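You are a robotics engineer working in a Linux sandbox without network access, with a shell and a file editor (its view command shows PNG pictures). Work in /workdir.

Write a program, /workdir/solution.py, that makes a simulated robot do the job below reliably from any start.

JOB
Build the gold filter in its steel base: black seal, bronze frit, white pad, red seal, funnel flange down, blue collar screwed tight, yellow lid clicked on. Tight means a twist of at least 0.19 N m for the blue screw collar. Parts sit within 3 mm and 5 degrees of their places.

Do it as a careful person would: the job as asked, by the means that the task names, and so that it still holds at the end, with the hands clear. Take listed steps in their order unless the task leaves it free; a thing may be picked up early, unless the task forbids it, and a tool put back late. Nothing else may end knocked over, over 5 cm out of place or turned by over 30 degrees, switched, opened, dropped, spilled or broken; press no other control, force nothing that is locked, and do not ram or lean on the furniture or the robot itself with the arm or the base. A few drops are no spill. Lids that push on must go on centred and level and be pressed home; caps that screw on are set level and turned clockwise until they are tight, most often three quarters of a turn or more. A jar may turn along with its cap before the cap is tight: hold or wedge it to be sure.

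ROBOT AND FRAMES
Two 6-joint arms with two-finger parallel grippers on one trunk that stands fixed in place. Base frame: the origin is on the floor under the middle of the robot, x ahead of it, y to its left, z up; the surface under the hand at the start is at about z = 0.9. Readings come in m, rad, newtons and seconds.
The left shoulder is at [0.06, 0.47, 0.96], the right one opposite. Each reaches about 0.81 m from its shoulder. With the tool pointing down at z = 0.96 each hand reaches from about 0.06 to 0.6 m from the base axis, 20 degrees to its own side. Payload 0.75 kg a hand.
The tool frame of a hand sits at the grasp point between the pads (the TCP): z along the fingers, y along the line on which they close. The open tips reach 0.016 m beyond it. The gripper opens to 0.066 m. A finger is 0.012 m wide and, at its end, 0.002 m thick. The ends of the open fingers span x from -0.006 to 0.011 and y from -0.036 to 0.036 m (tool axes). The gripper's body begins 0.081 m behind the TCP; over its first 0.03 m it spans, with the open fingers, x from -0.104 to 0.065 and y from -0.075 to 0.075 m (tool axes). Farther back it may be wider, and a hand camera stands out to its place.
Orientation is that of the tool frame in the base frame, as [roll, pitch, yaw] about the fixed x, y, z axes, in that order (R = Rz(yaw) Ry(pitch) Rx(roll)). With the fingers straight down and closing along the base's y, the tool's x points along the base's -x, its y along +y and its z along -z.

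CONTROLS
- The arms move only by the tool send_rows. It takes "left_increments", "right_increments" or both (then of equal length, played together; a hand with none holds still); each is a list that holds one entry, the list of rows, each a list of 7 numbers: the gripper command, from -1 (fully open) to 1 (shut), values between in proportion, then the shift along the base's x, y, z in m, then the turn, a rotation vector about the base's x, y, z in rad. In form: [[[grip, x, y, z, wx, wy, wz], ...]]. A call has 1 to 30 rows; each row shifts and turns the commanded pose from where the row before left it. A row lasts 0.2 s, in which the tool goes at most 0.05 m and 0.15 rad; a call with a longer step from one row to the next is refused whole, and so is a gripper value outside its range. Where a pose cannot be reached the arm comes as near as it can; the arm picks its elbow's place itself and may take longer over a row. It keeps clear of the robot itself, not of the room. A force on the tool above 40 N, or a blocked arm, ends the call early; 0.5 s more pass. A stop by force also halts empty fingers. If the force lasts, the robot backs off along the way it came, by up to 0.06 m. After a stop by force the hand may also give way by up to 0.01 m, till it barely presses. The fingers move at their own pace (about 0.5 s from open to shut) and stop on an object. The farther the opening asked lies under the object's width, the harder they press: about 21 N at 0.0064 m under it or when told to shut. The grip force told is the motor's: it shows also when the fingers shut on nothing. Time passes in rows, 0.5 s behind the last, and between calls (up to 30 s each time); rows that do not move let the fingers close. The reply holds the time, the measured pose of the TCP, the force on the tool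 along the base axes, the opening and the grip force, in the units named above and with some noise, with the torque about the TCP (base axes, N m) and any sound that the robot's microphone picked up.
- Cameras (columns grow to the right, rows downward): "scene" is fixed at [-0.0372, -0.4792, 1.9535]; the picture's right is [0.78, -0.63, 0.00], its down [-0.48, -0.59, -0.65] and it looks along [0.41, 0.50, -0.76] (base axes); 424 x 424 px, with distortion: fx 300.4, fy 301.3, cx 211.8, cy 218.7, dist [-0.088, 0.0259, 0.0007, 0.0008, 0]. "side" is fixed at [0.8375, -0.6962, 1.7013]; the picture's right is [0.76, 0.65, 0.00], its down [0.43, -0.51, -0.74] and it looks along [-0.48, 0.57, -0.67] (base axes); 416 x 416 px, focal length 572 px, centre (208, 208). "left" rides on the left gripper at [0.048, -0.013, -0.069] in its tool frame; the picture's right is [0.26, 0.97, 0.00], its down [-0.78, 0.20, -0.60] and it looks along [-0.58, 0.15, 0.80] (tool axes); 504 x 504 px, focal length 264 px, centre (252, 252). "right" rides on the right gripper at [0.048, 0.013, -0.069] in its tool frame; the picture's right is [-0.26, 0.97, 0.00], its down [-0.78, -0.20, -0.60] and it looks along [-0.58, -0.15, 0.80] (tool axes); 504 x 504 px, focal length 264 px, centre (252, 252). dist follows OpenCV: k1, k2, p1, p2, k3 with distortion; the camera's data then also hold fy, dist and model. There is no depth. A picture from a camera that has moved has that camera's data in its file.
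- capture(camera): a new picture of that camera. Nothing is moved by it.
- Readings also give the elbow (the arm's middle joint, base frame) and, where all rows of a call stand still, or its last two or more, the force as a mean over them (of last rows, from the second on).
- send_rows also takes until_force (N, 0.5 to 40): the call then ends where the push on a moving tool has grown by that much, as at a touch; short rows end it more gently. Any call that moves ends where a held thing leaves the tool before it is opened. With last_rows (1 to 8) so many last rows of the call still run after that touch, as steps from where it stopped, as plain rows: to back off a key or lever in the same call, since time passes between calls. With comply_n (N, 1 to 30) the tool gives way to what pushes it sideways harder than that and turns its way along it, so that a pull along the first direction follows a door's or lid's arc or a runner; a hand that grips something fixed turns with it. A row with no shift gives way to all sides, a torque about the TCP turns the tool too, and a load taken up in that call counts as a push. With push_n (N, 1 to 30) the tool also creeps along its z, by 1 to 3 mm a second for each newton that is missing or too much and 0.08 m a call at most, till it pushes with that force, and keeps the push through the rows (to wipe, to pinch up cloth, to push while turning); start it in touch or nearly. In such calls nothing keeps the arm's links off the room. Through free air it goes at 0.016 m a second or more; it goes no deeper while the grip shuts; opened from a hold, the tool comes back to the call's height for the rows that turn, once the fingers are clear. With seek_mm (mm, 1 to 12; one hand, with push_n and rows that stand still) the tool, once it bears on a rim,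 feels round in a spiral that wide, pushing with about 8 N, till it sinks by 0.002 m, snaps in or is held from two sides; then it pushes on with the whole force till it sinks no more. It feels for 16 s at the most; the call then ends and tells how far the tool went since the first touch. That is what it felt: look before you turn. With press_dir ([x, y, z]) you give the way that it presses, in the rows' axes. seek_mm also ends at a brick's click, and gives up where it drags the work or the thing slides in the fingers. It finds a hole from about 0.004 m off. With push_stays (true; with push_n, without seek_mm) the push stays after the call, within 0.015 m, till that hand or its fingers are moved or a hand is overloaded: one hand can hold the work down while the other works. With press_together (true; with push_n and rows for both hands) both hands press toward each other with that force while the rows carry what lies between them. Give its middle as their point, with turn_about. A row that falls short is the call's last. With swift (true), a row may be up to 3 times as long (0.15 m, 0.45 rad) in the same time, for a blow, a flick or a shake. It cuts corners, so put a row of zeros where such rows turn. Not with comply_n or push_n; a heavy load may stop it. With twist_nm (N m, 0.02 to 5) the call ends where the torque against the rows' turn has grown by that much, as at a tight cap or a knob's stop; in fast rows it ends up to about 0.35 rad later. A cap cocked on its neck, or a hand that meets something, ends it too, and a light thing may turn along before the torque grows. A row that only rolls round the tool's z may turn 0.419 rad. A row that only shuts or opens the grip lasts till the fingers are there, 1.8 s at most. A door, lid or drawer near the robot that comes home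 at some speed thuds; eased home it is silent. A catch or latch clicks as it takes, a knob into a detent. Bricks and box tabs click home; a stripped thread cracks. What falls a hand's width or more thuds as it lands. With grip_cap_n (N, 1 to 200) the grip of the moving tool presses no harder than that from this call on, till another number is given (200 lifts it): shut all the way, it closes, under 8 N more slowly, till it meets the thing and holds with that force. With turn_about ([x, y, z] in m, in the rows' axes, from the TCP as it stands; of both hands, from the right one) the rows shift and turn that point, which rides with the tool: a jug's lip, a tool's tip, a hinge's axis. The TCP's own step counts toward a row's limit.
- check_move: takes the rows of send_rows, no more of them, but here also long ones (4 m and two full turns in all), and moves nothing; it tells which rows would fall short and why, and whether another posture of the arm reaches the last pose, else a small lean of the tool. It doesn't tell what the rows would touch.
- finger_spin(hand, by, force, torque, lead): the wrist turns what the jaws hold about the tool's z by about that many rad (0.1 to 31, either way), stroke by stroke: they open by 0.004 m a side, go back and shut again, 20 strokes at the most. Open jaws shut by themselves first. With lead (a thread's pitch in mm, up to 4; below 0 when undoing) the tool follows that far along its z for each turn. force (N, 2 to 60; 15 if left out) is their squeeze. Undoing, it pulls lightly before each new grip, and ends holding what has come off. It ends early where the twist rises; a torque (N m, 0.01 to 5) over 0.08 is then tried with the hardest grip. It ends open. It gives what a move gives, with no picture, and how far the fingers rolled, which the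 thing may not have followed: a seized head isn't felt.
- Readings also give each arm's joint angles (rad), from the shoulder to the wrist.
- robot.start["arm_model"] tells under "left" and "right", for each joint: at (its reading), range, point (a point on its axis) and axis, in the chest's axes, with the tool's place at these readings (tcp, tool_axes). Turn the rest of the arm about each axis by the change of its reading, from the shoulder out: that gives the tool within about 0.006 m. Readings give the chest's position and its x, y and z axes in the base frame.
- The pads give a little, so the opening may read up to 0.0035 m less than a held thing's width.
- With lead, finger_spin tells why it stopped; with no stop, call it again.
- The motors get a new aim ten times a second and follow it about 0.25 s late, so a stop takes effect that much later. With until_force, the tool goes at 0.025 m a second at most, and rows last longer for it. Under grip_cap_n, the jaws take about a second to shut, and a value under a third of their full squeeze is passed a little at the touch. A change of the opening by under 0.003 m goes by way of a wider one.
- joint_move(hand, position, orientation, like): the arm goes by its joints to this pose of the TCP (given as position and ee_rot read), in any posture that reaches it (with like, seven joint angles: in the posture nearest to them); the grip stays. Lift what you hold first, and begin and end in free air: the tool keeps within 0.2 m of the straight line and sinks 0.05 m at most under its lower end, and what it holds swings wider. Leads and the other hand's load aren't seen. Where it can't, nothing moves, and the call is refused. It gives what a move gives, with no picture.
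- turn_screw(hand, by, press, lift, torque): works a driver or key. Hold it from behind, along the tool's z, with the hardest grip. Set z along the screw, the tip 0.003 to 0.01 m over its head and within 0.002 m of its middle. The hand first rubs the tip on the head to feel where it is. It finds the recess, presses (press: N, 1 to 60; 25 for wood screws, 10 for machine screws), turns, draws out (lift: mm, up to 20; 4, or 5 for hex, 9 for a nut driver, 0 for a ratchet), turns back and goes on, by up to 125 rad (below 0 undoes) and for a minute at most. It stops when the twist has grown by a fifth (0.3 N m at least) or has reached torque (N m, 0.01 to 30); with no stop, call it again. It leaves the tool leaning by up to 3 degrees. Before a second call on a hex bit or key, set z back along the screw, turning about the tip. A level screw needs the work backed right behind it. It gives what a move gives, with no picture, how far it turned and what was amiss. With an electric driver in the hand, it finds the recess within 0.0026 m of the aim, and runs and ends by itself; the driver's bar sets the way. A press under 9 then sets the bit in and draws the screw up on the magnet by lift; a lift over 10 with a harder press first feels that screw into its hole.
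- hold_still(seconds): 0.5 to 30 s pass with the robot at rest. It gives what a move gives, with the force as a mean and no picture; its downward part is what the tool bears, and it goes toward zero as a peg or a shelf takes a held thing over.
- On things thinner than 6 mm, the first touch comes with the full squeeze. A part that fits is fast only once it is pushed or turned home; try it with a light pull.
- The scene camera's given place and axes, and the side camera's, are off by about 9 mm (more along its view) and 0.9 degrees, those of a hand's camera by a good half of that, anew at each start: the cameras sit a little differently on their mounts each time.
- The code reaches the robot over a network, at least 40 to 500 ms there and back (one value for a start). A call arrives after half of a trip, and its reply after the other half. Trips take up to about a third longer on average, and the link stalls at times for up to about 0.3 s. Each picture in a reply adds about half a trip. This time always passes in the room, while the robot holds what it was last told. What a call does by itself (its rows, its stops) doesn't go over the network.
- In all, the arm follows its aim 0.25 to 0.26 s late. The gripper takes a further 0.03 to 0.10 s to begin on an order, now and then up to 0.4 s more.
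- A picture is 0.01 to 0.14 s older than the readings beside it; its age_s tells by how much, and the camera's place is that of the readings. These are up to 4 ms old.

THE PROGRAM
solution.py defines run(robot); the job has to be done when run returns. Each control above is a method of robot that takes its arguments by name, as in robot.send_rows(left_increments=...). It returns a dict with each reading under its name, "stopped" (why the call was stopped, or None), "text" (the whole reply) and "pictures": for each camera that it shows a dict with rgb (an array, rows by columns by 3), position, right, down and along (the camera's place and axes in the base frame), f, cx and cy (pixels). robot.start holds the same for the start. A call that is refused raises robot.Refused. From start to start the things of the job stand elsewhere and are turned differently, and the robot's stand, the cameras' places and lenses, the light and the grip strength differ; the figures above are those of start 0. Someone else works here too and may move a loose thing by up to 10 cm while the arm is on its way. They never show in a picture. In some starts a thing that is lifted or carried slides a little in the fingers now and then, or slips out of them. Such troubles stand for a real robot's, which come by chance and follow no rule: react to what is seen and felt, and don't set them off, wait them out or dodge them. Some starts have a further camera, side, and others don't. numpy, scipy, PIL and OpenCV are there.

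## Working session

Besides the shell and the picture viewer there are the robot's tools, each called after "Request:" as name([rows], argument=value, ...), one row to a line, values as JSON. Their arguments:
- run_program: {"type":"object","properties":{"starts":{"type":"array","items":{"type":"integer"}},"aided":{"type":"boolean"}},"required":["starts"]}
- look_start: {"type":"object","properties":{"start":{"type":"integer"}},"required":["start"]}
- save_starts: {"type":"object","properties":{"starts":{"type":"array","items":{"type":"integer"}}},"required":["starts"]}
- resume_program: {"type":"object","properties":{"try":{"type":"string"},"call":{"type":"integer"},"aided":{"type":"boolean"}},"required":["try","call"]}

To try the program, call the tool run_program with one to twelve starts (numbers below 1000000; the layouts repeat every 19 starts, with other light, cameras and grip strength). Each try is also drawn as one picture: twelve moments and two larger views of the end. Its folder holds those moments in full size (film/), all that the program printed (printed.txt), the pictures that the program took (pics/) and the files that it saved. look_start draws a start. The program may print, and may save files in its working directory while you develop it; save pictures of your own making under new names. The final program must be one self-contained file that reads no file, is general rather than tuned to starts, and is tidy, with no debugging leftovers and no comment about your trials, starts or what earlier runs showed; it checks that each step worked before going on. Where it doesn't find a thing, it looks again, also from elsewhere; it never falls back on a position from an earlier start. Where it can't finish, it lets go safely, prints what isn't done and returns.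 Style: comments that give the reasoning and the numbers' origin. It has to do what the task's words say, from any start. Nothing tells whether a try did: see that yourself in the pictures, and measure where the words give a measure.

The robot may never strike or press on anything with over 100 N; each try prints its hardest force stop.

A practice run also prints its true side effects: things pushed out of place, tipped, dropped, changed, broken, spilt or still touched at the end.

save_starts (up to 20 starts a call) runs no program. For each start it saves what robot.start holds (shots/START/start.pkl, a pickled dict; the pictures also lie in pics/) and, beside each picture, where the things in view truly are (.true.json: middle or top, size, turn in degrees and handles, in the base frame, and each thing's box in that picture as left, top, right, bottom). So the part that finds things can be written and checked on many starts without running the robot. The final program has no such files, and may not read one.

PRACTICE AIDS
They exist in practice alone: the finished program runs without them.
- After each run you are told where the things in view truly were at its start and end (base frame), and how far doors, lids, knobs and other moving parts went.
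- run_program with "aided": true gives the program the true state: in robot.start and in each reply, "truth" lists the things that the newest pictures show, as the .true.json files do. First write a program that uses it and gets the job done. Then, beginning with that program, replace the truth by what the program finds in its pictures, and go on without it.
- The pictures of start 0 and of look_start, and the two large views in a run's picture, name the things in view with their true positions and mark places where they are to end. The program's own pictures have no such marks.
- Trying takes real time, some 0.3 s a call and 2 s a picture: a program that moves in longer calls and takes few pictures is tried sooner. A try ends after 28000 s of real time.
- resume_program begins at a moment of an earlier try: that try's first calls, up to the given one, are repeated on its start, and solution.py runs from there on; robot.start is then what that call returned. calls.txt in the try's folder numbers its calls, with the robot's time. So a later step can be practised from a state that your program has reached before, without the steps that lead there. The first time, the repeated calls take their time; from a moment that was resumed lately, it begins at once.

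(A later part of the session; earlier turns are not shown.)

```bash
cd /workdir && cat src/d_arm.py src/e_world.py
```

```text
# ---------------------------------------------------------------- the arms

JOINTS = [0, 1, 3, 4, 5, 6]      # the readings list seven angles; the third is a placeholder
ELBOW, ROLL = 2, 5
# Friction lets a joint rest this far (rad) behind its command; measured by reversing each joint.
PLAY = np.array([1.5, 11, 6, 1.5, 1.5, 2]) * 1e-3
SINKING = np.array([0, 1, 1, 0, 0, 0])       # the way in which the joints lag while the hand presses down
FULL_OPENING = 0.066
OPEN, SHUT = -1.0, 1.0


def grip_for(opening):
    return float(np.clip(1 - 2 * opening / FULL_OPENING, OPEN, SHUT))


def pushing(force):
    return {"push_n": force, "press_dir": [0, 0, -1]}


def camera_axes(data):
    return Rotation.from_matrix(np.column_stack([data["right"], data["down"], data["along"]])).as_matrix()


class Arm:
    """One arm. Poses are true ones as far as they are known: of the readings plus their estimated errors."""

    def __init__(self, robot, side, heard):
        self.robot, self.side, self.heard = robot, side, heard
        start = robot.start
        model = start["arm_model"][side]
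        chest, turned = np.array(start["chest position"]), np.array(start["chest axes"]).T
        self.at = np.array(model["at"])[JOINTS]
        self.axis = unit(np.array(model["axis"])[JOINTS] @ turned.T)
        self.point = np.array(model["point"])[JOINTS] @ turned.T + chest
        self.tcp = turned @ model["tcp"] + chest
        self.tool = Rotation.from_matrix(turned @ np.array(model["tool_axes"]).T).as_matrix()
        self.limits = np.array(model["range"])[JOINTS]
        self.shoulder = self.point[1]
        self.wrist = (self.point[4] - self.tcp) @ self.tool
        self.span = np.linalg.norm(self.point[ELBOW] - self.shoulder) + np.linalg.norm(self.point[4] - self.point[ELBOW])
        self.offset = np.zeros(6)        # the readings' lasting error
        self.flex = np.zeros(6)          # and the part of it that changes with the posture
        self.grip = OPEN
        self.width = None                # of the part in the fingers
        self.bench = None                # the bench's colour in this hand's camera
        self.bumps = []                  # poses at which the hand has met something unforeseen
        self.read(start)
        self.command = self.last_seen_from = self.joints
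        self.mount = self.given_mount = self.mount_in(start["pictures"][side])

    def read(self, reply):
        self.reply = reply
        self.joints = np.array(reply[self.side + "_joint angles"])[JOINTS]
        self.match(np.array(reply[self.side + "_position"]),
                   Rotation.from_euler("xyz", reply[self.side + "_ee_rot"]).as_matrix())
        self.opening = reply[self.side + "_gripper_width"]
        self.heard += [line for line in reply["text"].splitlines() if line.startswith("heard")]

    def match(self, place, axes):
        """Brings the angles in line with a pose of the tool, which is told with more digits than they are."""
        at, turned, spins, pivots = self.forward(self.joints)
        lever = 0.1                      # a radian counts as much as this many metres
        J = np.hstack([np.cross(spins, at - pivots), lever * spins]).T
        miss = np.r_[place - at, lever * rotvec(axes @ turned.T)]
        self.joints = self.joints + np.linalg.solve(J.T @ J + 0.02 ** 2 * np.eye(6), J.T @ miss)

    def mount_in(self, data):
        """The camera's place and axes in the tool frame, going by a picture's data and the present readings."""
        place, axes = self.forward(self.joints)[:2]
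        return (data["position"] - place) @ axes, axes.T @ camera_axes(data)

    def forward(self, joints):
        """Place and axes of the tool at these angles, with each joint's axis and a point on it."""
        R, t = np.eye(3), np.zeros(3)
        axes, points = [], []
        for axis, point, turn in zip(self.axis, self.point, joints - self.at):
            axes.append(R @ axis)
            points.append(R @ point + t)
            step = rot(axis * turn)
            t = t + R @ (point - step @ point)
            R = R @ step
        return R @ self.tcp + t, R @ self.tool, np.array(axes), np.array(points)

    def true(self, joints=None):
        return self.forward((self.joints if joints is None else joints) + self.offset + self.flex)

    def pose(self, point=(0, 0, 0)):
        """Where a point of the tool frame is now, and the tool's axes."""
        place, axes = self.true()[:2]
        return place + axes @ point, axes

    def solve(self, place, axes, point=(0, 0, 0), near=None):
        """The readings at which a point of the tool frame has this pose; None if it is out of reach."""
        if np.linalg.norm(place + axes @ (self.wrist - point) - self.shoulder) > self.span - 1 * MM:
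            return None
        joints = (self.joints if near is None else near).copy()
        for _ in range(50):
            at, turned, spins, pivots = self.true(joints)
            at = at + turned @ point
            miss = np.r_[place - at, rotvec(axes @ turned.T)]
            if abs(miss).max() < 1e-5:
                inside = (joints > self.limits[:, 0] + 0.05) & (joints < self.limits[:, 1] - 0.05)
                return joints if inside.all() else None
            J = np.hstack([np.cross(spins, at - pivots), spins]).T
            step = np.linalg.solve(J.T @ J + 1e-6 * np.eye(6), J.T @ miss)
            joints += step * min(1, 0.3 / abs(step).max())
            joints[ELBOW] = max(joints[ELBOW], 0.05)
        return None

    def heading(self, place):
        return float(np.arctan2(*(place - self.shoulder)[1::-1]))

    def posture(self, place, axes):
        """Angles to start solving from: the arm turned to the place, elbow up, wrist down."""
        heading = self.heading(place)
        facing = np.arctan2(axes[1, 1], axes[0, 1]) - np.pi / 2
        return np.array([heading, 0.5, 1.0, 0, 1.2, (heading - facing + np.pi) % (2 * np.pi) - np.pi])

    def rows(self, commands):
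        """The rows that lead through these commanded angles."""
        poses = [self.forward(command)[:2] for command in commands]
        return [[self.grip, *(b[0] - a[0]), *rotvec(b[1] @ a[1].T)] for a, b in zip(poses, poses[1:])]

    def send(self, rows, **options):
        """Plays these rows. Returns whether they ran to their end; a stop that was not asked for is a setback."""
        try:
            self.read(self.robot.send_rows(**{self.side + "_increments": [np.array(rows, float).tolist()]}, **options))
        except self.robot.Refused as refusal:
            raise Setback(refusal) from None
        stopped = self.reply["stopped"]
        if stopped or "push_n" in options:
            self.command = self.joints + SINKING * PLAY
        if self.width is not None and (not self.holds(self.width) or "left the tool" in str(stopped)):
            self.width = None
            raise Setback("it slipped out of the fingers")
        if stopped and not {"twist_nm", "seek_mm"} & set(options):
            self.bumps.append(self.pose())
            raise Setback(stopped)
        return not stopped

    def holds(self, width):
        # The pads give by up to 3.5 mm.
        return -5 * MM < self.opening - width < 2.5 * MM

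    def follow(self, path, **options):
        """Goes through these joint readings, a row each. Returns whether it got to their end.

        A joint that turns back stands still until its command has crossed its play, which would
        bend the path by up to 15 mm. So the play is taken up first, and wherever a joint turns back.
        """
        for first in range(0, len(path), 26):
            before = self.joints
            lag = np.clip((self.command - before) / PLAY, -1, 1)
            commands = [before + lag * PLAY]
            last = before if first == 0 else path[first - 1]
            for k, joints in enumerate(path[first:first + 26]):
                lag = np.where(abs(joints - last) > 3e-4, np.sign(joints - last), lag)
                if k == 0:
                    commands.append(before + lag * PLAY)
                commands.append(joints + lag * PLAY)
                last = joints
            self.command = commands[-1]
            if abs(last - before).max() < 0.03 and not options:
                # The controller overlooks very small steps; a brief roll of the wrist makes it solve anew.
                commands += [self.command + np.eye(6)[ROLL] * turn for turn in (0.04, -0.04, 0)]
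            if not self.send(self.rows(commands), **options):
                return False
        return True

    def line(self, place, axes, point=(0, 0, 0), pace=0.03, start=None):
        """Joint readings along the straight way to a pose, with at most the pace (m) to a row."""
        joints = self.joints if start is None else start
        here, turned = self.true(joints)[:2]
        here = here + turned @ point
        turn = rotvec(axes @ turned.T)
        count = int(max(np.linalg.norm(place - here) / pace, np.linalg.norm(turn) / min(0.11, 8 * pace))) + 1
        path = []
        for share in np.arange(1, count + 1) / count:
            joints = self.solve(here + share * (place - here), rot(share * turn) @ turned, point, joints)
            if joints is None:
                raise Setback(f"the {self.side} arm does not reach {np.round(place, 3)}")
            path.append(joints)
        return path

    def go(self, place, axes, point=(0, 0, 0), pace=0.03, **options):
        return self.follow(self.line(place, axes, point, pace), **options)

    def shift(self, by, pace=0.02, **options):
        place, axes = self.pose()
        return self.go(place + by, axes, pace=pace, **options)

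    def settle(self, place, axes, point, sideways, upright):
        """Corrects by the readings till the point is within these distances of the place.

        The big joints move in jerks of a millimetre or two at the hand, the wrist's in a third of that.
        So once the height is right, the wrist alone mends the rest, for a fraction of a degree of tilt.
        """
        for corrected in range(6):
            at, turned, spins, pivots = self.true()
            # In free air the joints' friction reads as 0.2 N m at the most. An overshoot ends with the first correction.
            if corrected and np.linalg.norm(self.reply[self.side + "_moment"]) > 0.55:
                self.bumps.append((at, turned))
                raise Setback("the hand is up against something")
            at = at + turned @ point
            miss = place - at
            if abs(miss[2]) > upright or flat(miss) > 3.5 * MM or np.linalg.norm(rotvec(axes @ turned.T)) > 2 * DEG:
                self.go(place, axes, point, pace=0.01)
            elif flat(miss) > sideways:
                J = np.cross(spins, at - pivots).T[:2]
                ease = np.array([0.02, 0, 0, 1, 1, 0])
                self.follow([self.joints + 0.8 * ease * (J.T @ np.linalg.solve(J * ease @ J.T, miss[:2]))])
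            else:
                return

    def press(self, force, rows=8, **options):
        """Lets the tool sink until it presses down with this force."""
        self.send([[self.grip, 0, 0, 0, 0, 0, 0]] * rows, **pushing(force), **options)

    def set_grip(self, grip, **options):
        self.grip, self.width = grip, None
        self.send([[grip, 0, 0, 0, 0, 0, 0]], **options)

    def capture(self, at_rest=False):
        """A picture. The joints creep on after a move, so their readings are renewed from the camera's place."""
        if at_rest:
            self.read(self.robot.hold_still(seconds=1.5))
        data = self.robot.capture(camera=self.side)["pictures"][self.side]
        if at_rest:
            self.given_mount = self.mount_in(data)
        axes = camera_axes(data) @ self.given_mount[1].T
        self.match(data["position"] - axes @ self.given_mount[0], axes)
        return Picture(data, self.joints, self.opening)


# ---------------------------------------------------------------- what is where

OFFSET_SPREAD = 2.0 * DEG        # per joint: the hand is "2 to 6 degrees" from its reading
FLEX_SPREAD = 0.45 * DEG         # per joint: what is left when lasting offsets are fitted over many postures
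TICK_SPREAD = 0.0005             # rad: the encoders count in steps of 0.0015
FIT_FLOOR = np.diag(np.repeat([0.15 * MM, 0.15 * DEG], [3, 2]) ** 2)     # no single fit is trusted more


class Thing:
    """A part: the middle of its underside and its axes, in the frame of its holder (a hand, the base, or none)."""

    def __init__(self, name, index):
        self.name, self.shape, self.index = name, SHAPES[name], index
        self.place, self.axes = np.zeros(3), np.eye(3)
        self.holder, self.known = None, False
        self.level = (BENCH + PEDESTAL * (name in DISCS), 0.5 * MM)      # where to look for it, and the doubt
        self.may_lean = False

    def lose(self):
        """Forgets the part's place. It may now lie on the bench or on something low, and a flat one may lean."""
        self.holder, self.known = None, False
        self.level = (BENCH + PEDESTAL / 2 * (self.name in DISCS), 8 * MM)
        self.may_lean = self.shape.height < self.shape.radius

    def lie(self):
        """The turn from standing upright to how the part lies."""
        return rot(swing(UP, self.pose()[1][:, 2]))

    def pose(self, point=(0, 0, 0)):
        """Where a point of the part is in the robot's base frame, and the part's axes."""
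        place = self.place + self.axes @ point
        if self.holder is None:
            return place, self.axes
        at, turned = self.holder.pose(place)
        return at, turned @ self.axes


class World:
    """A Kalman filter over both arms' joint errors and each part's place and tilt."""

    def __init__(self, arms):
        self.arms = arms
        self.offsets = {arm: 12 * k + np.arange(6) for k, arm in enumerate(arms)}
        self.things = {name: Thing(name, 12 * len(arms) + 5 * k + np.arange(5)) for k, name in enumerate(SHAPES)}
        self.base = self.things["base"]
        spread = np.tile(np.repeat([OFFSET_SPREAD, FLEX_SPREAD], 6), len(arms))
        self.P = np.diag(np.r_[spread, np.zeros(5 * len(SHAPES))] ** 2)

    def put(self, thing, place, axes, sideways, upright, tilt, holder=None):
        """Starts a part's estimate afresh at this pose (base frame), with these doubts."""
        if holder is not None:
            at, turned = holder.pose()
            place, axes = (place - at) @ turned, turned.T @ axes
        thing.place, thing.axes, thing.holder, thing.known = np.array(place), np.array(axes), holder, True
        self.P[thing.index, :] = self.P[:, thing.index] = 0
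        self.doubt(thing, sideways, upright, tilt)

    def doubt(self, thing, sideways, upright, tilt):
        self.P[thing.index, thing.index] += np.array([sideways, sideways, upright, tilt, tilt]) ** 2

    def prepare(self, arm, picture):
        """Lets the flex drift with the move since the arm's last picture, and places the camera."""
        moved = np.linalg.norm(picture.joints - arm.last_seen_from)
        arm.last_seen_from = picture.joints
        kept = np.exp(-(moved / 0.8) ** 2)
        flex = self.offsets[arm] + 6
        arm.flex = arm.flex * kept
        self.P[flex, :] *= kept
        self.P[:, flex] *= kept
        self.P[flex, flex] += (1 - kept ** 2) * FLEX_SPREAD ** 2 + TICK_SPREAD ** 2
        mask_fingers(picture, arm.mount)
        self.aim(arm, picture)

    @staticmethod
    def aim(arm, picture):
        place, axes = arm.true(picture.joints)[:2]
        picture.eye, picture.axes = place + axes @ arm.mount[0], axes @ arm.mount[1]

    def laden(self, thing):
        """The part's shape, partly hidden by what sits on it."""
        shape = thing.shape.held if thing.holder in self.arms else thing.shape
        for other in self.things.values():
            if other.holder is thing:
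                shape = shape.carrying(other.shape, other.place[2])
        return shape

    def others(self, thing):
        """The shapes and poses of the other parts that may hide it."""
        place = thing.pose()[0]
        near = [(other.shape, *other.pose()) for other in self.things.values() if other.known
                and thing not in (other, other.holder) and not (other.name in DISCS and other.holder is self.base)]
        return [item for item in near if flat(item[1] - place) < 0.15]

    def sensitivity(self, arm, picture, thing):
        """How the part's pose, as this camera sees it, changes with the filter's state."""
        place, axes = thing.pose()

        def turning(spins, pivots):
            return np.hstack([np.cross(spins, place - pivots), spins @ axes[:, :2]]).T

        H = np.zeros((5, len(self.P)))
        H[:, thing.index] = np.eye(5)
        holder = thing.holder
        if holder is not None:
            H[:3, thing.index[:3]] = holder.pose()[1]
        if isinstance(holder, Thing):
            H[:3, holder.index[:3]] = np.eye(3)
            H[:, holder.index[3:]] = turning(holder.axes.T[:2], holder.place)
        if holder is not arm:
            H[:, self.offsets[arm]] = H[:, self.offsets[arm] + 6] = -turning(*arm.true(picture.joints)[2:])
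        return H

    def measure(self, arm, picture, thing, tilts=LEVEL, hint=None):
        """The best fit of a part near its expected pose, or near a hinted place. The filter is left as it is."""
        place, axes = thing.pose()
        H = self.sensitivity(arm, picture, thing)
        S = H @ self.P @ H.T + FIT_FLOOR
        sight = place - picture.eye
        distance = np.linalg.norm(sight)
        sideways = np.eye(3) - np.outer(sight, sight) / distance ** 2
        across = 3 * np.sqrt(np.linalg.eigvalsh(sideways @ S[:3, :3] @ sideways)[-1]) * picture.f / distance
        along = 3 * np.sqrt(sight @ S[:3, :3] @ sight) / distance
        shape, others = self.laden(thing), self.others(thing) if hint is None else ()
        # Only the bench is a known background; a part in the hand or on the base may lie against anything.
        lenience = 0 if thing.holder is None else 0.5
        fits = []
        for tilt in tilts:
            best = hint if hint is not None else search(picture, shape, place, tilted(axes, tilt),
                                                        np.clip(across, 3, 45), min(along, 0.12 * distance), others)[1]
            start = np.r_[best - place, tilt + S[3:, :3] @ np.linalg.solve(S[:3, :3], best - place)]
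            fits.append(Fit(picture, shape, place, axes, S, start, others, lenience))
        if hint is None and np.linalg.norm(best - place) > 1.5 * MM:
            fits.append(Fit(picture, shape, place, axes, S, np.zeros(5), others, lenience))
        fit = max(fits, key=Fit.merit)
        fit.sensitivity, fit.expected = H, S
        return fit

    def accept(self, arm, picture, fit):
        gain = self.P @ fit.sensitivity.T @ np.linalg.inv(fit.expected)
        self.P -= gain @ (fit.expected - fit.covariance) @ gain.T
        self.P = (self.P + self.P.T) / 2
        step = gain @ fit.correction
        for each, index in self.offsets.items():
            each.offset, each.flex = each.offset + step[index], each.flex + step[index + 6]
        for thing in self.things.values():
            thing.place, thing.axes = thing.place + step[thing.index[:3]], tilted(thing.axes, step[thing.index[3:]])
        self.aim(arm, picture)

    def track(self, arm, picture, thing, in_view=0.35, support=0.58, **options):
        """Looks for a part where it is expected, and learns from it if it is there."""
        fit = self.measure(arm, picture, thing, **options)
        if not options and fit.in_view > in_view and fit.support < 0.66:
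            # In a new posture the arm may flex by more than it usually does, which would spoil the fit.
            sure, flex = self.P.copy(), self.offsets[arm] + 6
            self.P[flex, flex] += (2 * FLEX_SPREAD) ** 2
            wider = self.measure(arm, picture, thing, NEARLY_LEVEL)
            if wider.merit(in_view) > max(fit.support + 0.15, support + 0.1):
                fit = wider
            else:
                self.P = sure
        seen = fit.merit(in_view) > support
        if seen:
            self.accept(arm, picture, fit)
        return seen

    def in_line_with_work(self, eye, point):
        """Whether what is seen at this point may lie in the well or on the parts that stand in it."""
        if not self.base.known:
            return False
        top = max([RIM] + [thing.place[2] + thing.shape.height for thing in self.things.values() if thing.holder is self.base])
        axis = np.array([self.base.pose((0, 0, z))[0] for z in np.linspace(WELL_FLOOR, top, 8)])
        return np.linalg.norm(np.cross(axis - eye, unit(point - eye)), axis=1).min() < 0.02

    def discover(self, arm, picture, thing):
        """Looks for a loose part all over the picture."""
        level, level_doubt = thing.level
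        # The base's well or the collar's hole can pass for a part that has no colour of its own.
        taken = [other for other in self.things.values() if other.known and other is not thing
                 and other.holder is None and thing.name not in COLOURFUL]
        tilts, tilt_doubt = (ANY_TILT, 20 * DEG) if thing.may_lean and not thing.known else (LEVEL, 0.2 * DEG)
        for place, tilt in candidates(picture, self.laden(thing), level, tilts)[:4]:
            if thing is not self.base and self.in_line_with_work(picture.eye, place + UP * thing.shape.height / 2):
                continue
            ray = place - picture.eye
            standing = picture.eye + ray * (level - picture.eye[2]) / ray[2]
            if any(flat(standing - other.place) < 0.8 * (thing.shape.radius + other.shape.radius) for other in taken):
                continue
            was_known = thing.known
            if not was_known:
                self.put(thing, standing, np.eye(3), 0.01, level_doubt, tilt_doubt)
            if self.track(arm, picture, thing, 0.7, tilts=[tilt], hint=place):
                return True
            thing.known = was_known
        return False
```

```bash
cd /workdir && cat src/f_job.py
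```

```text
# ---------------------------------------------------------------- finding, picking and carrying

SEARCH_ORDER = COLOURFUL + ("black seal", "base", "white pad", "funnel")     # the surest first
VIEWING = BENCH + 0.21           # from this height a hand's camera takes in about 0.4 m of the bench
# Further views, as (y, the hand's tilt in degrees): along the bench, and towards its back and its front.
VIEWS = [(0.02, 20), (0.2, 15), (-0.07, 20), (-0.26, 15), (-0.18, 28), (-0.34, 0), (-0.1, -5), (0.1, -5), (0.12, 28), (0.26, 5)]

# For each part: the height at which it is gripped, its width there, the point of the tool that goes there,
# and the squeeze (N). The tips cannot follow a disc into the well, so the deeper the grip, the farther it falls;
# 6.5 mm from the tips leaves it room to slide.
GRIPS = {name: (SHAPES[name].height / 2, 37 * MM, np.array([3.5, 0, 9.5]) * MM, 8) for name in DISCS}
GRIPS["funnel"] = (42 * MM, 40 * MM, np.array([3.5, 0, 10]) * MM, 20)
GRIPS["collar"] = (10 * MM, 57 * MM, np.array([3.5, 0, 11]) * MM, 20)
GRIPS["lid"] = (8 * MM, 47 * MM, np.array([4.5, 0, 12.5]) * MM, 20)
TIP_MIDDLE, TIP_CORNER = np.array([(3.5, 0, 16), (7.5, 0, 16)]) * MM      # a tilted fingertip is lowest at its corner
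TILTS = np.arange(0, 53, 4) * DEG            # of the hand; beyond these, its camera would come down on the bench


def block(x, y, z):
    """Points all over a box with these bounds (mm), at most 15 mm apart."""
    steps = [np.linspace(low, high, int((high - low) / 15) + 2) for low, high in (x, y, z)]
    return np.stack(np.meshgrid(*steps), -1).reshape(-1, 3) * MM


# Points to keep clear of things: the open fingers, their rail, the cameras' brackets across it, and the wrist.
HAND = np.vstack([finger_points(np.linspace(a, b, 8), side, FULL_OPENING)
                  for side in (1, -1) for a, b in ((TIP_OUTER, (26, 40, -55)), (TIP_FAR, (-30, 38, -62)))]
                 + [block((-40, 35), (-75, 75), (-125, -81)), block((-104, 65), (-30, 30), (-125, -81)),
                    block((-45, 45), (-40, 40), (-190, -140))])


class Handler:
    """Finding, picking and carrying."""

    def __init__(self, robot):
        self.robot = robot
        self.heard = []                  # the microphone's reports
        self.right, self.left = Arm(robot, "right", self.heard), Arm(robot, "left", self.heard)
        self.arms = [self.right, self.left]
        self.world = World(self.arms)
        self.things = self.world.things
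        self.base = self.things["base"]
        self.arm = None                  # the one at work
        self.picture = None              # its latest
        self.source = None               # where the held part was taken from, and the hand's heading there
        self.tilt = None                 # the hand's tilt
        self.post = None                 # the corner of the hood that the hands must stay clear of
        self.searches = 0

    # -- looking

    def look(self, *things, **options):
        """Takes a picture and tracks these parts in it. Returns which of them were seen."""
        self.picture = self.arm.capture()
        self.world.prepare(self.arm, self.picture)
        return [self.track(thing, **options) for thing in things]

    def measure(self, thing, **options):
        return self.world.measure(self.arm, self.picture, thing, **options)

    def track(self, thing, **options):
        return self.world.track(self.arm, self.picture, thing, **options)

    def take_stock(self, picture):
        """Tracks or discovers every loose part in a view from above."""
        self.picture = picture
        self.world.prepare(self.arm, picture)
        for name in SEARCH_ORDER:
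            thing = self.things[name]
            if thing.holder is None and not (thing.known and self.track(thing, in_view=0.7)):
                self.world.discover(self.arm, picture, thing)

    def view_from(self, y, tilt):
        self.call(self.left if y > 0 else self.right)
        self.rise()
        axes = tool_axes(0, tilt * DEG)
        # Each search looks from another height than the one before, so that glare and clutter fall elsewhere.
        height = VIEWING - 0.025 * (self.searches % 3)
        self.arm.go(self.raised(np.array([0.33, y, height]), axes, self.cruise(), 0.25), axes)

    def survey(self):
        for y in (-0.16, 0.1):
            self.view_from(y, 10)
            arm = self.arm
            picture = arm.capture(at_rest=True)
            first = Picture(self.robot.start["pictures"][arm.side], arm.last_seen_from, picture.opening)
            arm.mount = fit_mount([picture, first], *arm.given_mount)
            self.take_stock(first)
            self.take_stock(picture)
            arm.bench = find_bench(picture)[0]
        self.post = find_post(picture)
        self.sweep(list(self.things.values()), VIEWS)

    def sweep(self, wanted, views):
        """Looks over the bench from one place after another until these parts are found."""
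        for view in views:
            if all(thing.known for thing in wanted):
                return
            self.view_from(*view)
            self.take_stock(self.arm.capture())
        self.searches += 1

    def find_again(self, thing):
        """Looks for a lost part near the hand first, then all over the bench. Returns whether it was found."""
        y = np.clip(self.arm.pose()[0][1], -0.3, 0.25)
        self.sweep([thing], [(y, 10), (y, -8)] + sorted(VIEWS, key=lambda view: abs(view[0] - y)))
        return thing.known

    # -- getting about

    def held(self):
        return next((thing for thing in self.things.values() if thing.holder is self.arm), None)

    def cruise(self):
        """The tool's height for crossing the bench: what hangs lowest stays 35 mm over the tallest part."""
        standing = [thing for thing in self.things.values() if thing.known and thing.holder not in self.arms]
        tallest = max([BENCH + RIM] + [thing.pose()[0][2] + thing.shape.height for thing in standing])
        hang = self.arm.pose()[0][2] - self.held().pose()[0][2] if self.held() else 0
        return tallest + 0.035 + max(hang, 0.02)

    def park(self):
        place = np.array([0.24, 0.38 if self.arm is self.left else -0.38, BENCH + 0.24])
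        self.rise()
        self.arm.go(place, tool_axes(self.arm.heading(place), 0))

    def arms_by_readiness(self):
        return sorted(self.arms, key=lambda arm: arm is not self.arm)

    def call(self, arm):
        """One arm works at a time; the other waits at its side."""
        if self.arm is not arm:
            self.arm = self.left if arm is self.right else self.right
            self.park()
            self.arm = arm

    def raised(self, place, axes, height, bend=0.5):
        """The tool's place at this height over another, drawn in towards the shoulder till the elbow has this bend."""
        inward = unit((self.arm.shoulder - place) * (1, 1, 0))
        for back in np.arange(0, 0.2, 0.01):
            above = np.r_[place[:2], max(height, place[2])] + inward * back
            joints = self.arm.solve(above, axes, near=self.arm.posture(above, axes))
            if joints is not None and joints[ELBOW] > bend:
                return above
        raise Setback(f"the {self.arm.side} arm cannot get above {np.round(place, 3)}")

    def way_up(self):
        """The stops from here to the height for crossing, straight up at first."""
        (place, axes), cruise = self.arm.pose(), self.cruise()
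        return [(self.raised(place, axes, height), axes) for height in (min(place[2] + 0.04, cruise), cruise)
                if place[2] < cruise - 0.01]

    def through(self, stops, pace=0.03):
        path = []
        for stop in stops:
            path += self.arm.line(*stop, pace=pace, start=path[-1] if path else None)
        self.arm.follow(path)

    def rise(self):
        self.through(self.way_up())

    def travel(self, place, axes, height):
        """Over everything to the given height above a pose of the tool."""
        goal = self.raised(place, axes, height)
        stops = [(goal, axes)]
        if flat(goal - self.arm.pose()[0]) > 0.03:
            stops = self.way_up() + [(self.raised(place, axes, self.cruise()), axes)] + stops
        self.through(stops)

    # -- planning a grip

    def assembly(self):
        return [thing for thing in self.things.values() if self.base in (thing, thing.holder)]

    def clearance(self, place, axes, but):
        """How far the hand stays from the other parts and the hood's post at this pose."""
        points = place + HAND @ axes.T
        least = 1.0 if self.post is None else (self.post - points[:, :2]).max(1).min()
        for thing in self.things.values():
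            if thing.known and thing not in but:
                at = thing.pose()[0]
                # The base's spout stands out to 72 mm, in a direction that is not tracked.
                for radius, top in ([(0.072, 0.018), (0.05, 0.028), (0.024, RIM)] if thing is self.base
                                    else [(thing.shape.radius, thing.shape.height)]):
                    beside, over = np.linalg.norm((points - at)[:, :2], axis=1) - radius, points[:, 2] - at[2] - top
                    least = min(least, np.maximum(beside, over).min())
        return least

    def strain(self, arm, places, axes, point, but):
        """What speaks against bringing a point of the tool to these places, which lie over one another."""
        postures = [arm.solve(place, axes, point, arm.posture(place, axes)) for place in places]
        bend = min(0 if joints is None else joints[ELBOW] for joints in postures)
        # An elbow bent by 0.55 rad has 2 cm of reach in hand; under 0.85 rad, fine moves grow coarse.
        if bend < 0.55:
            return np.inf
        place = places[0] - axes @ point
        bumps = sum(flat(at - place) < 0.04 and angle(turned[:, 1], axes[:, 1]) < 25 * DEG for at, turned in arm.bumps)
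        return 1.5 * max(0, 0.85 - bend) + 100 * max(0, 0.015 - self.clearance(place, axes, but)) + 2 * bumps

    def best_heading(self, arm, places, tilt, point, but, lie=np.eye(3)):
        """(cost, heading) for bringing a point of the tool to these places, with the hand leaning as the part does."""
        best = (np.inf, None)
        for swerve in np.array([0, 15, -15, 30, -30, 50, -50, 75, -75]) * DEG:
            if abs(swerve) / 4 < best[0]:
                heading = arm.heading(places[0]) + swerve
                axes = lie @ tool_axes(heading, tilt)
                # Across a slope, the lower finger would meet the bench.
                cost = abs(swerve) / 4 + 3 * abs(axes[2, 1]) + self.strain(arm, places, axes, point, but)
                if cost < best[0]:
                    best = (cost, heading)
        return best

    def heading_at_base(self, arm, thing, tilt, heights):
        height, _, point, _ = GRIPS[thing.name]
        places = [self.base.pose((0, 0, z + height))[0] for z in heights]
        return self.best_heading(arm, places, tilt, point, self.assembly() + [thing])

    def plan(self, thing, heights):
        """Arm, tilt and heading to pick a part with, so that its underside can then be at these heights over the base.

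        The part has to stay level, so the tilt that the farther of the two places needs holds for both.
        """
        height, _, point, _ = GRIPS[thing.name]
        source = thing.pose((0, 0, height))[0]
        best = (np.inf, None)
        for arm in self.arms:
            for tilt in TILTS:
                cost = tilt + 2 * tilt ** 2 + (arm is not self.arm) * 0.05
                if cost < best[0]:
                    cost += self.heading_at_base(arm, thing, tilt, heights)[0]
                if cost < best[0]:
                    extra, heading = self.best_heading(arm, [source, source + UP * 0.03], tilt, point, [thing], thing.lie())
                    if cost + extra < best[0]:
                        best = (cost + extra, (arm, tilt, heading))
        if best[1] is None:
            raise Trouble(f"neither arm reaches both the {thing.name} and the base")
        return best[1]

    # -- picking

    def approach(self, thing, heights):
        """Brings an open hand over a part, ready for the grip. Returns its heading and its axes."""
        height, _, point, _ = GRIPS[thing.name]
        arm, self.tilt, heading = self.plan(thing, heights)
        axes = thing.lie() @ tool_axes(heading, self.tilt)
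        self.call(arm)
        arm.grip = OPEN
        place = thing.pose((0, 0, height))[0]
        self.travel(place - axes @ point, axes, place[2] + 0.08)
        return heading, axes

    def study(self, thing, heights):
        """Finds how a fallen part leans. In any one picture, its mirror image about the line of sight fits as well."""
        def merit(fit):
            elsewhere = np.mean([search(picture, thing.shape, fit.place, fit.axes, 10, 0.015)[0] for picture in pictures])
            return fit.merit() + elsewhere + 0.1 * (angle(fit.axes[:, 2], UP) < 6 * DEG)     # most things fall flat

        pictures = [self.picture]
        thing.axes = np.eye(3)
        for _ in range(2):
            self.approach(thing, heights)
            self.look()
            self.world.put(thing, thing.place, np.eye(3), 5 * MM, 5 * MM, 20 * DEG)
            fit = max((self.measure(thing, tilts=[tilt]) for tilt in ANY_TILT), key=merit)
            self.world.accept(self.arm, self.picture, fit)
            pictures.append(self.picture)
        thing.may_lean = False

    def pick(self, thing, heights):
        """Takes a part up, with a grip that can bring it to these heights over the base."""
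        height, width, point, squeeze = GRIPS[thing.name]

        def target():
            if not self.look(thing)[0]:
                thing.lose()
                raise Setback("it is not where it was")
            return thing.pose((0, 0, height))[0]

        if thing.may_lean:
            self.study(thing, heights)
        heading, axes = self.approach(thing, heights)
        arm, lean = self.arm, angle(thing.axes[:, 2], UP)
        top = UP * (thing.shape.height - height + thing.shape.radius * np.sin(lean))
        self.world.doubt(thing, 1 * MM, 0.3 * MM, 0.2 * DEG)
        arm.go(target() + top + UP * 0.02, axes, point, pace=0.02)
        place = target()
        fallen = thing.name in DISCS and abs(thing.place[2] - BENCH - PEDESTAL) > 4 * MM and lean < 15 * DEG
        if fallen:
            point = TIP_CORNER
        arm.settle(place + top + UP * 0.012, axes, point, 1.5 * MM, 5 * MM)
        arm.go(place, axes, point, pace=0.008)
        for _ in range(4):
            place = target()
            miss = place - arm.pose(point)[0]
            if flat(miss) < 1.2 * MM and abs(miss[2]) < (1.0 if thing.name in DISCS else 2.0) * MM:
                break
            arm.settle(place, axes, point, 1.0 * MM, 0.9 * MM)
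        if fallen:
            # Off its post, a disc leaves no room under it: the tips have to rest on what it lies on.
            arm.press(2, 2)
        self.source = (thing.place, heading)
        arm.set_grip(SHUT, grip_cap_n=squeeze)
        if not arm.holds(width):
            thing.lose()
            raise Setback("the fingers missed it")
        arm.width = width
        # The fingers draw the part into their middle.
        at, turned = arm.pose()
        drawn = turned[:, 1] * ((place - at) @ turned[:, 1])
        self.world.put(thing, thing.place - drawn, thing.axes, 1 * MM, 1 * MM, 3 * DEG, arm)
        arm.shift(UP * 0.025, pace=0.008)
        self.look()
        self.check_hold(thing)

    def check_hold(self, thing):
        """Finds the part in the fingers, in the latest picture. It may have slid or pivoted between the pads.

        A slide along the line of sight hardly spoils the old pose's fit, so both guesses are always tried.
        """
        world = self.world
        self.picture.unmask()            # the camera looks between the fingers, so they hide nothing that they hold
        world.doubt(thing, 0.15 * MM, 0.15 * MM, 0.4 * DEG)
        stayed, sure = self.measure(thing), world.P.copy()
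        world.doubt(thing, 3 * MM, 3 * MM, 8 * DEG)
        pivot = thing.axes[1, :2]
        fit = self.measure(thing, tilts=[pivot * turn * DEG for turn in (0, 8, -8, 16, -16)])
        slid = fit.support >= stayed.support and np.linalg.norm(fit.place - stayed.place) > 1.5 * MM
        if stayed.support > fit.support - 0.1 and stayed.surprise < 4 and not slid:
            fit, world.P = stayed, sure
        # A third of a seal's edges lie black on black and may not show at all.
        if fit.support < 0.42 or fit.in_view < 0.15:
            raise Setback("it is not seen in the fingers")
        world.accept(self.arm, self.picture, fit)

    def level_axes(self, thing, heading):
        """The tool's axes that set the held part's axis upright, along the base's."""
        axes = tool_axes(heading, self.tilt)
        return rot(swing(axes @ thing.axes[:, 2], self.base.axes[:, 2])) @ axes

    def put_back(self, thing):
        """Sets the held part down where it was taken from. It may have slid in the fingers, so this goes by touch."""
        place, heading = self.source
        axes = self.level_axes(thing, heading)
        self.travel(place - axes @ thing.place, axes, place[2] - (axes @ thing.place)[2] + 0.025)
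        self.arm.settle(place + UP * 0.008, axes, thing.place, 1.5 * MM, 3 * MM)
        self.arm.press(2)
        self.arm.set_grip(OPEN)
```

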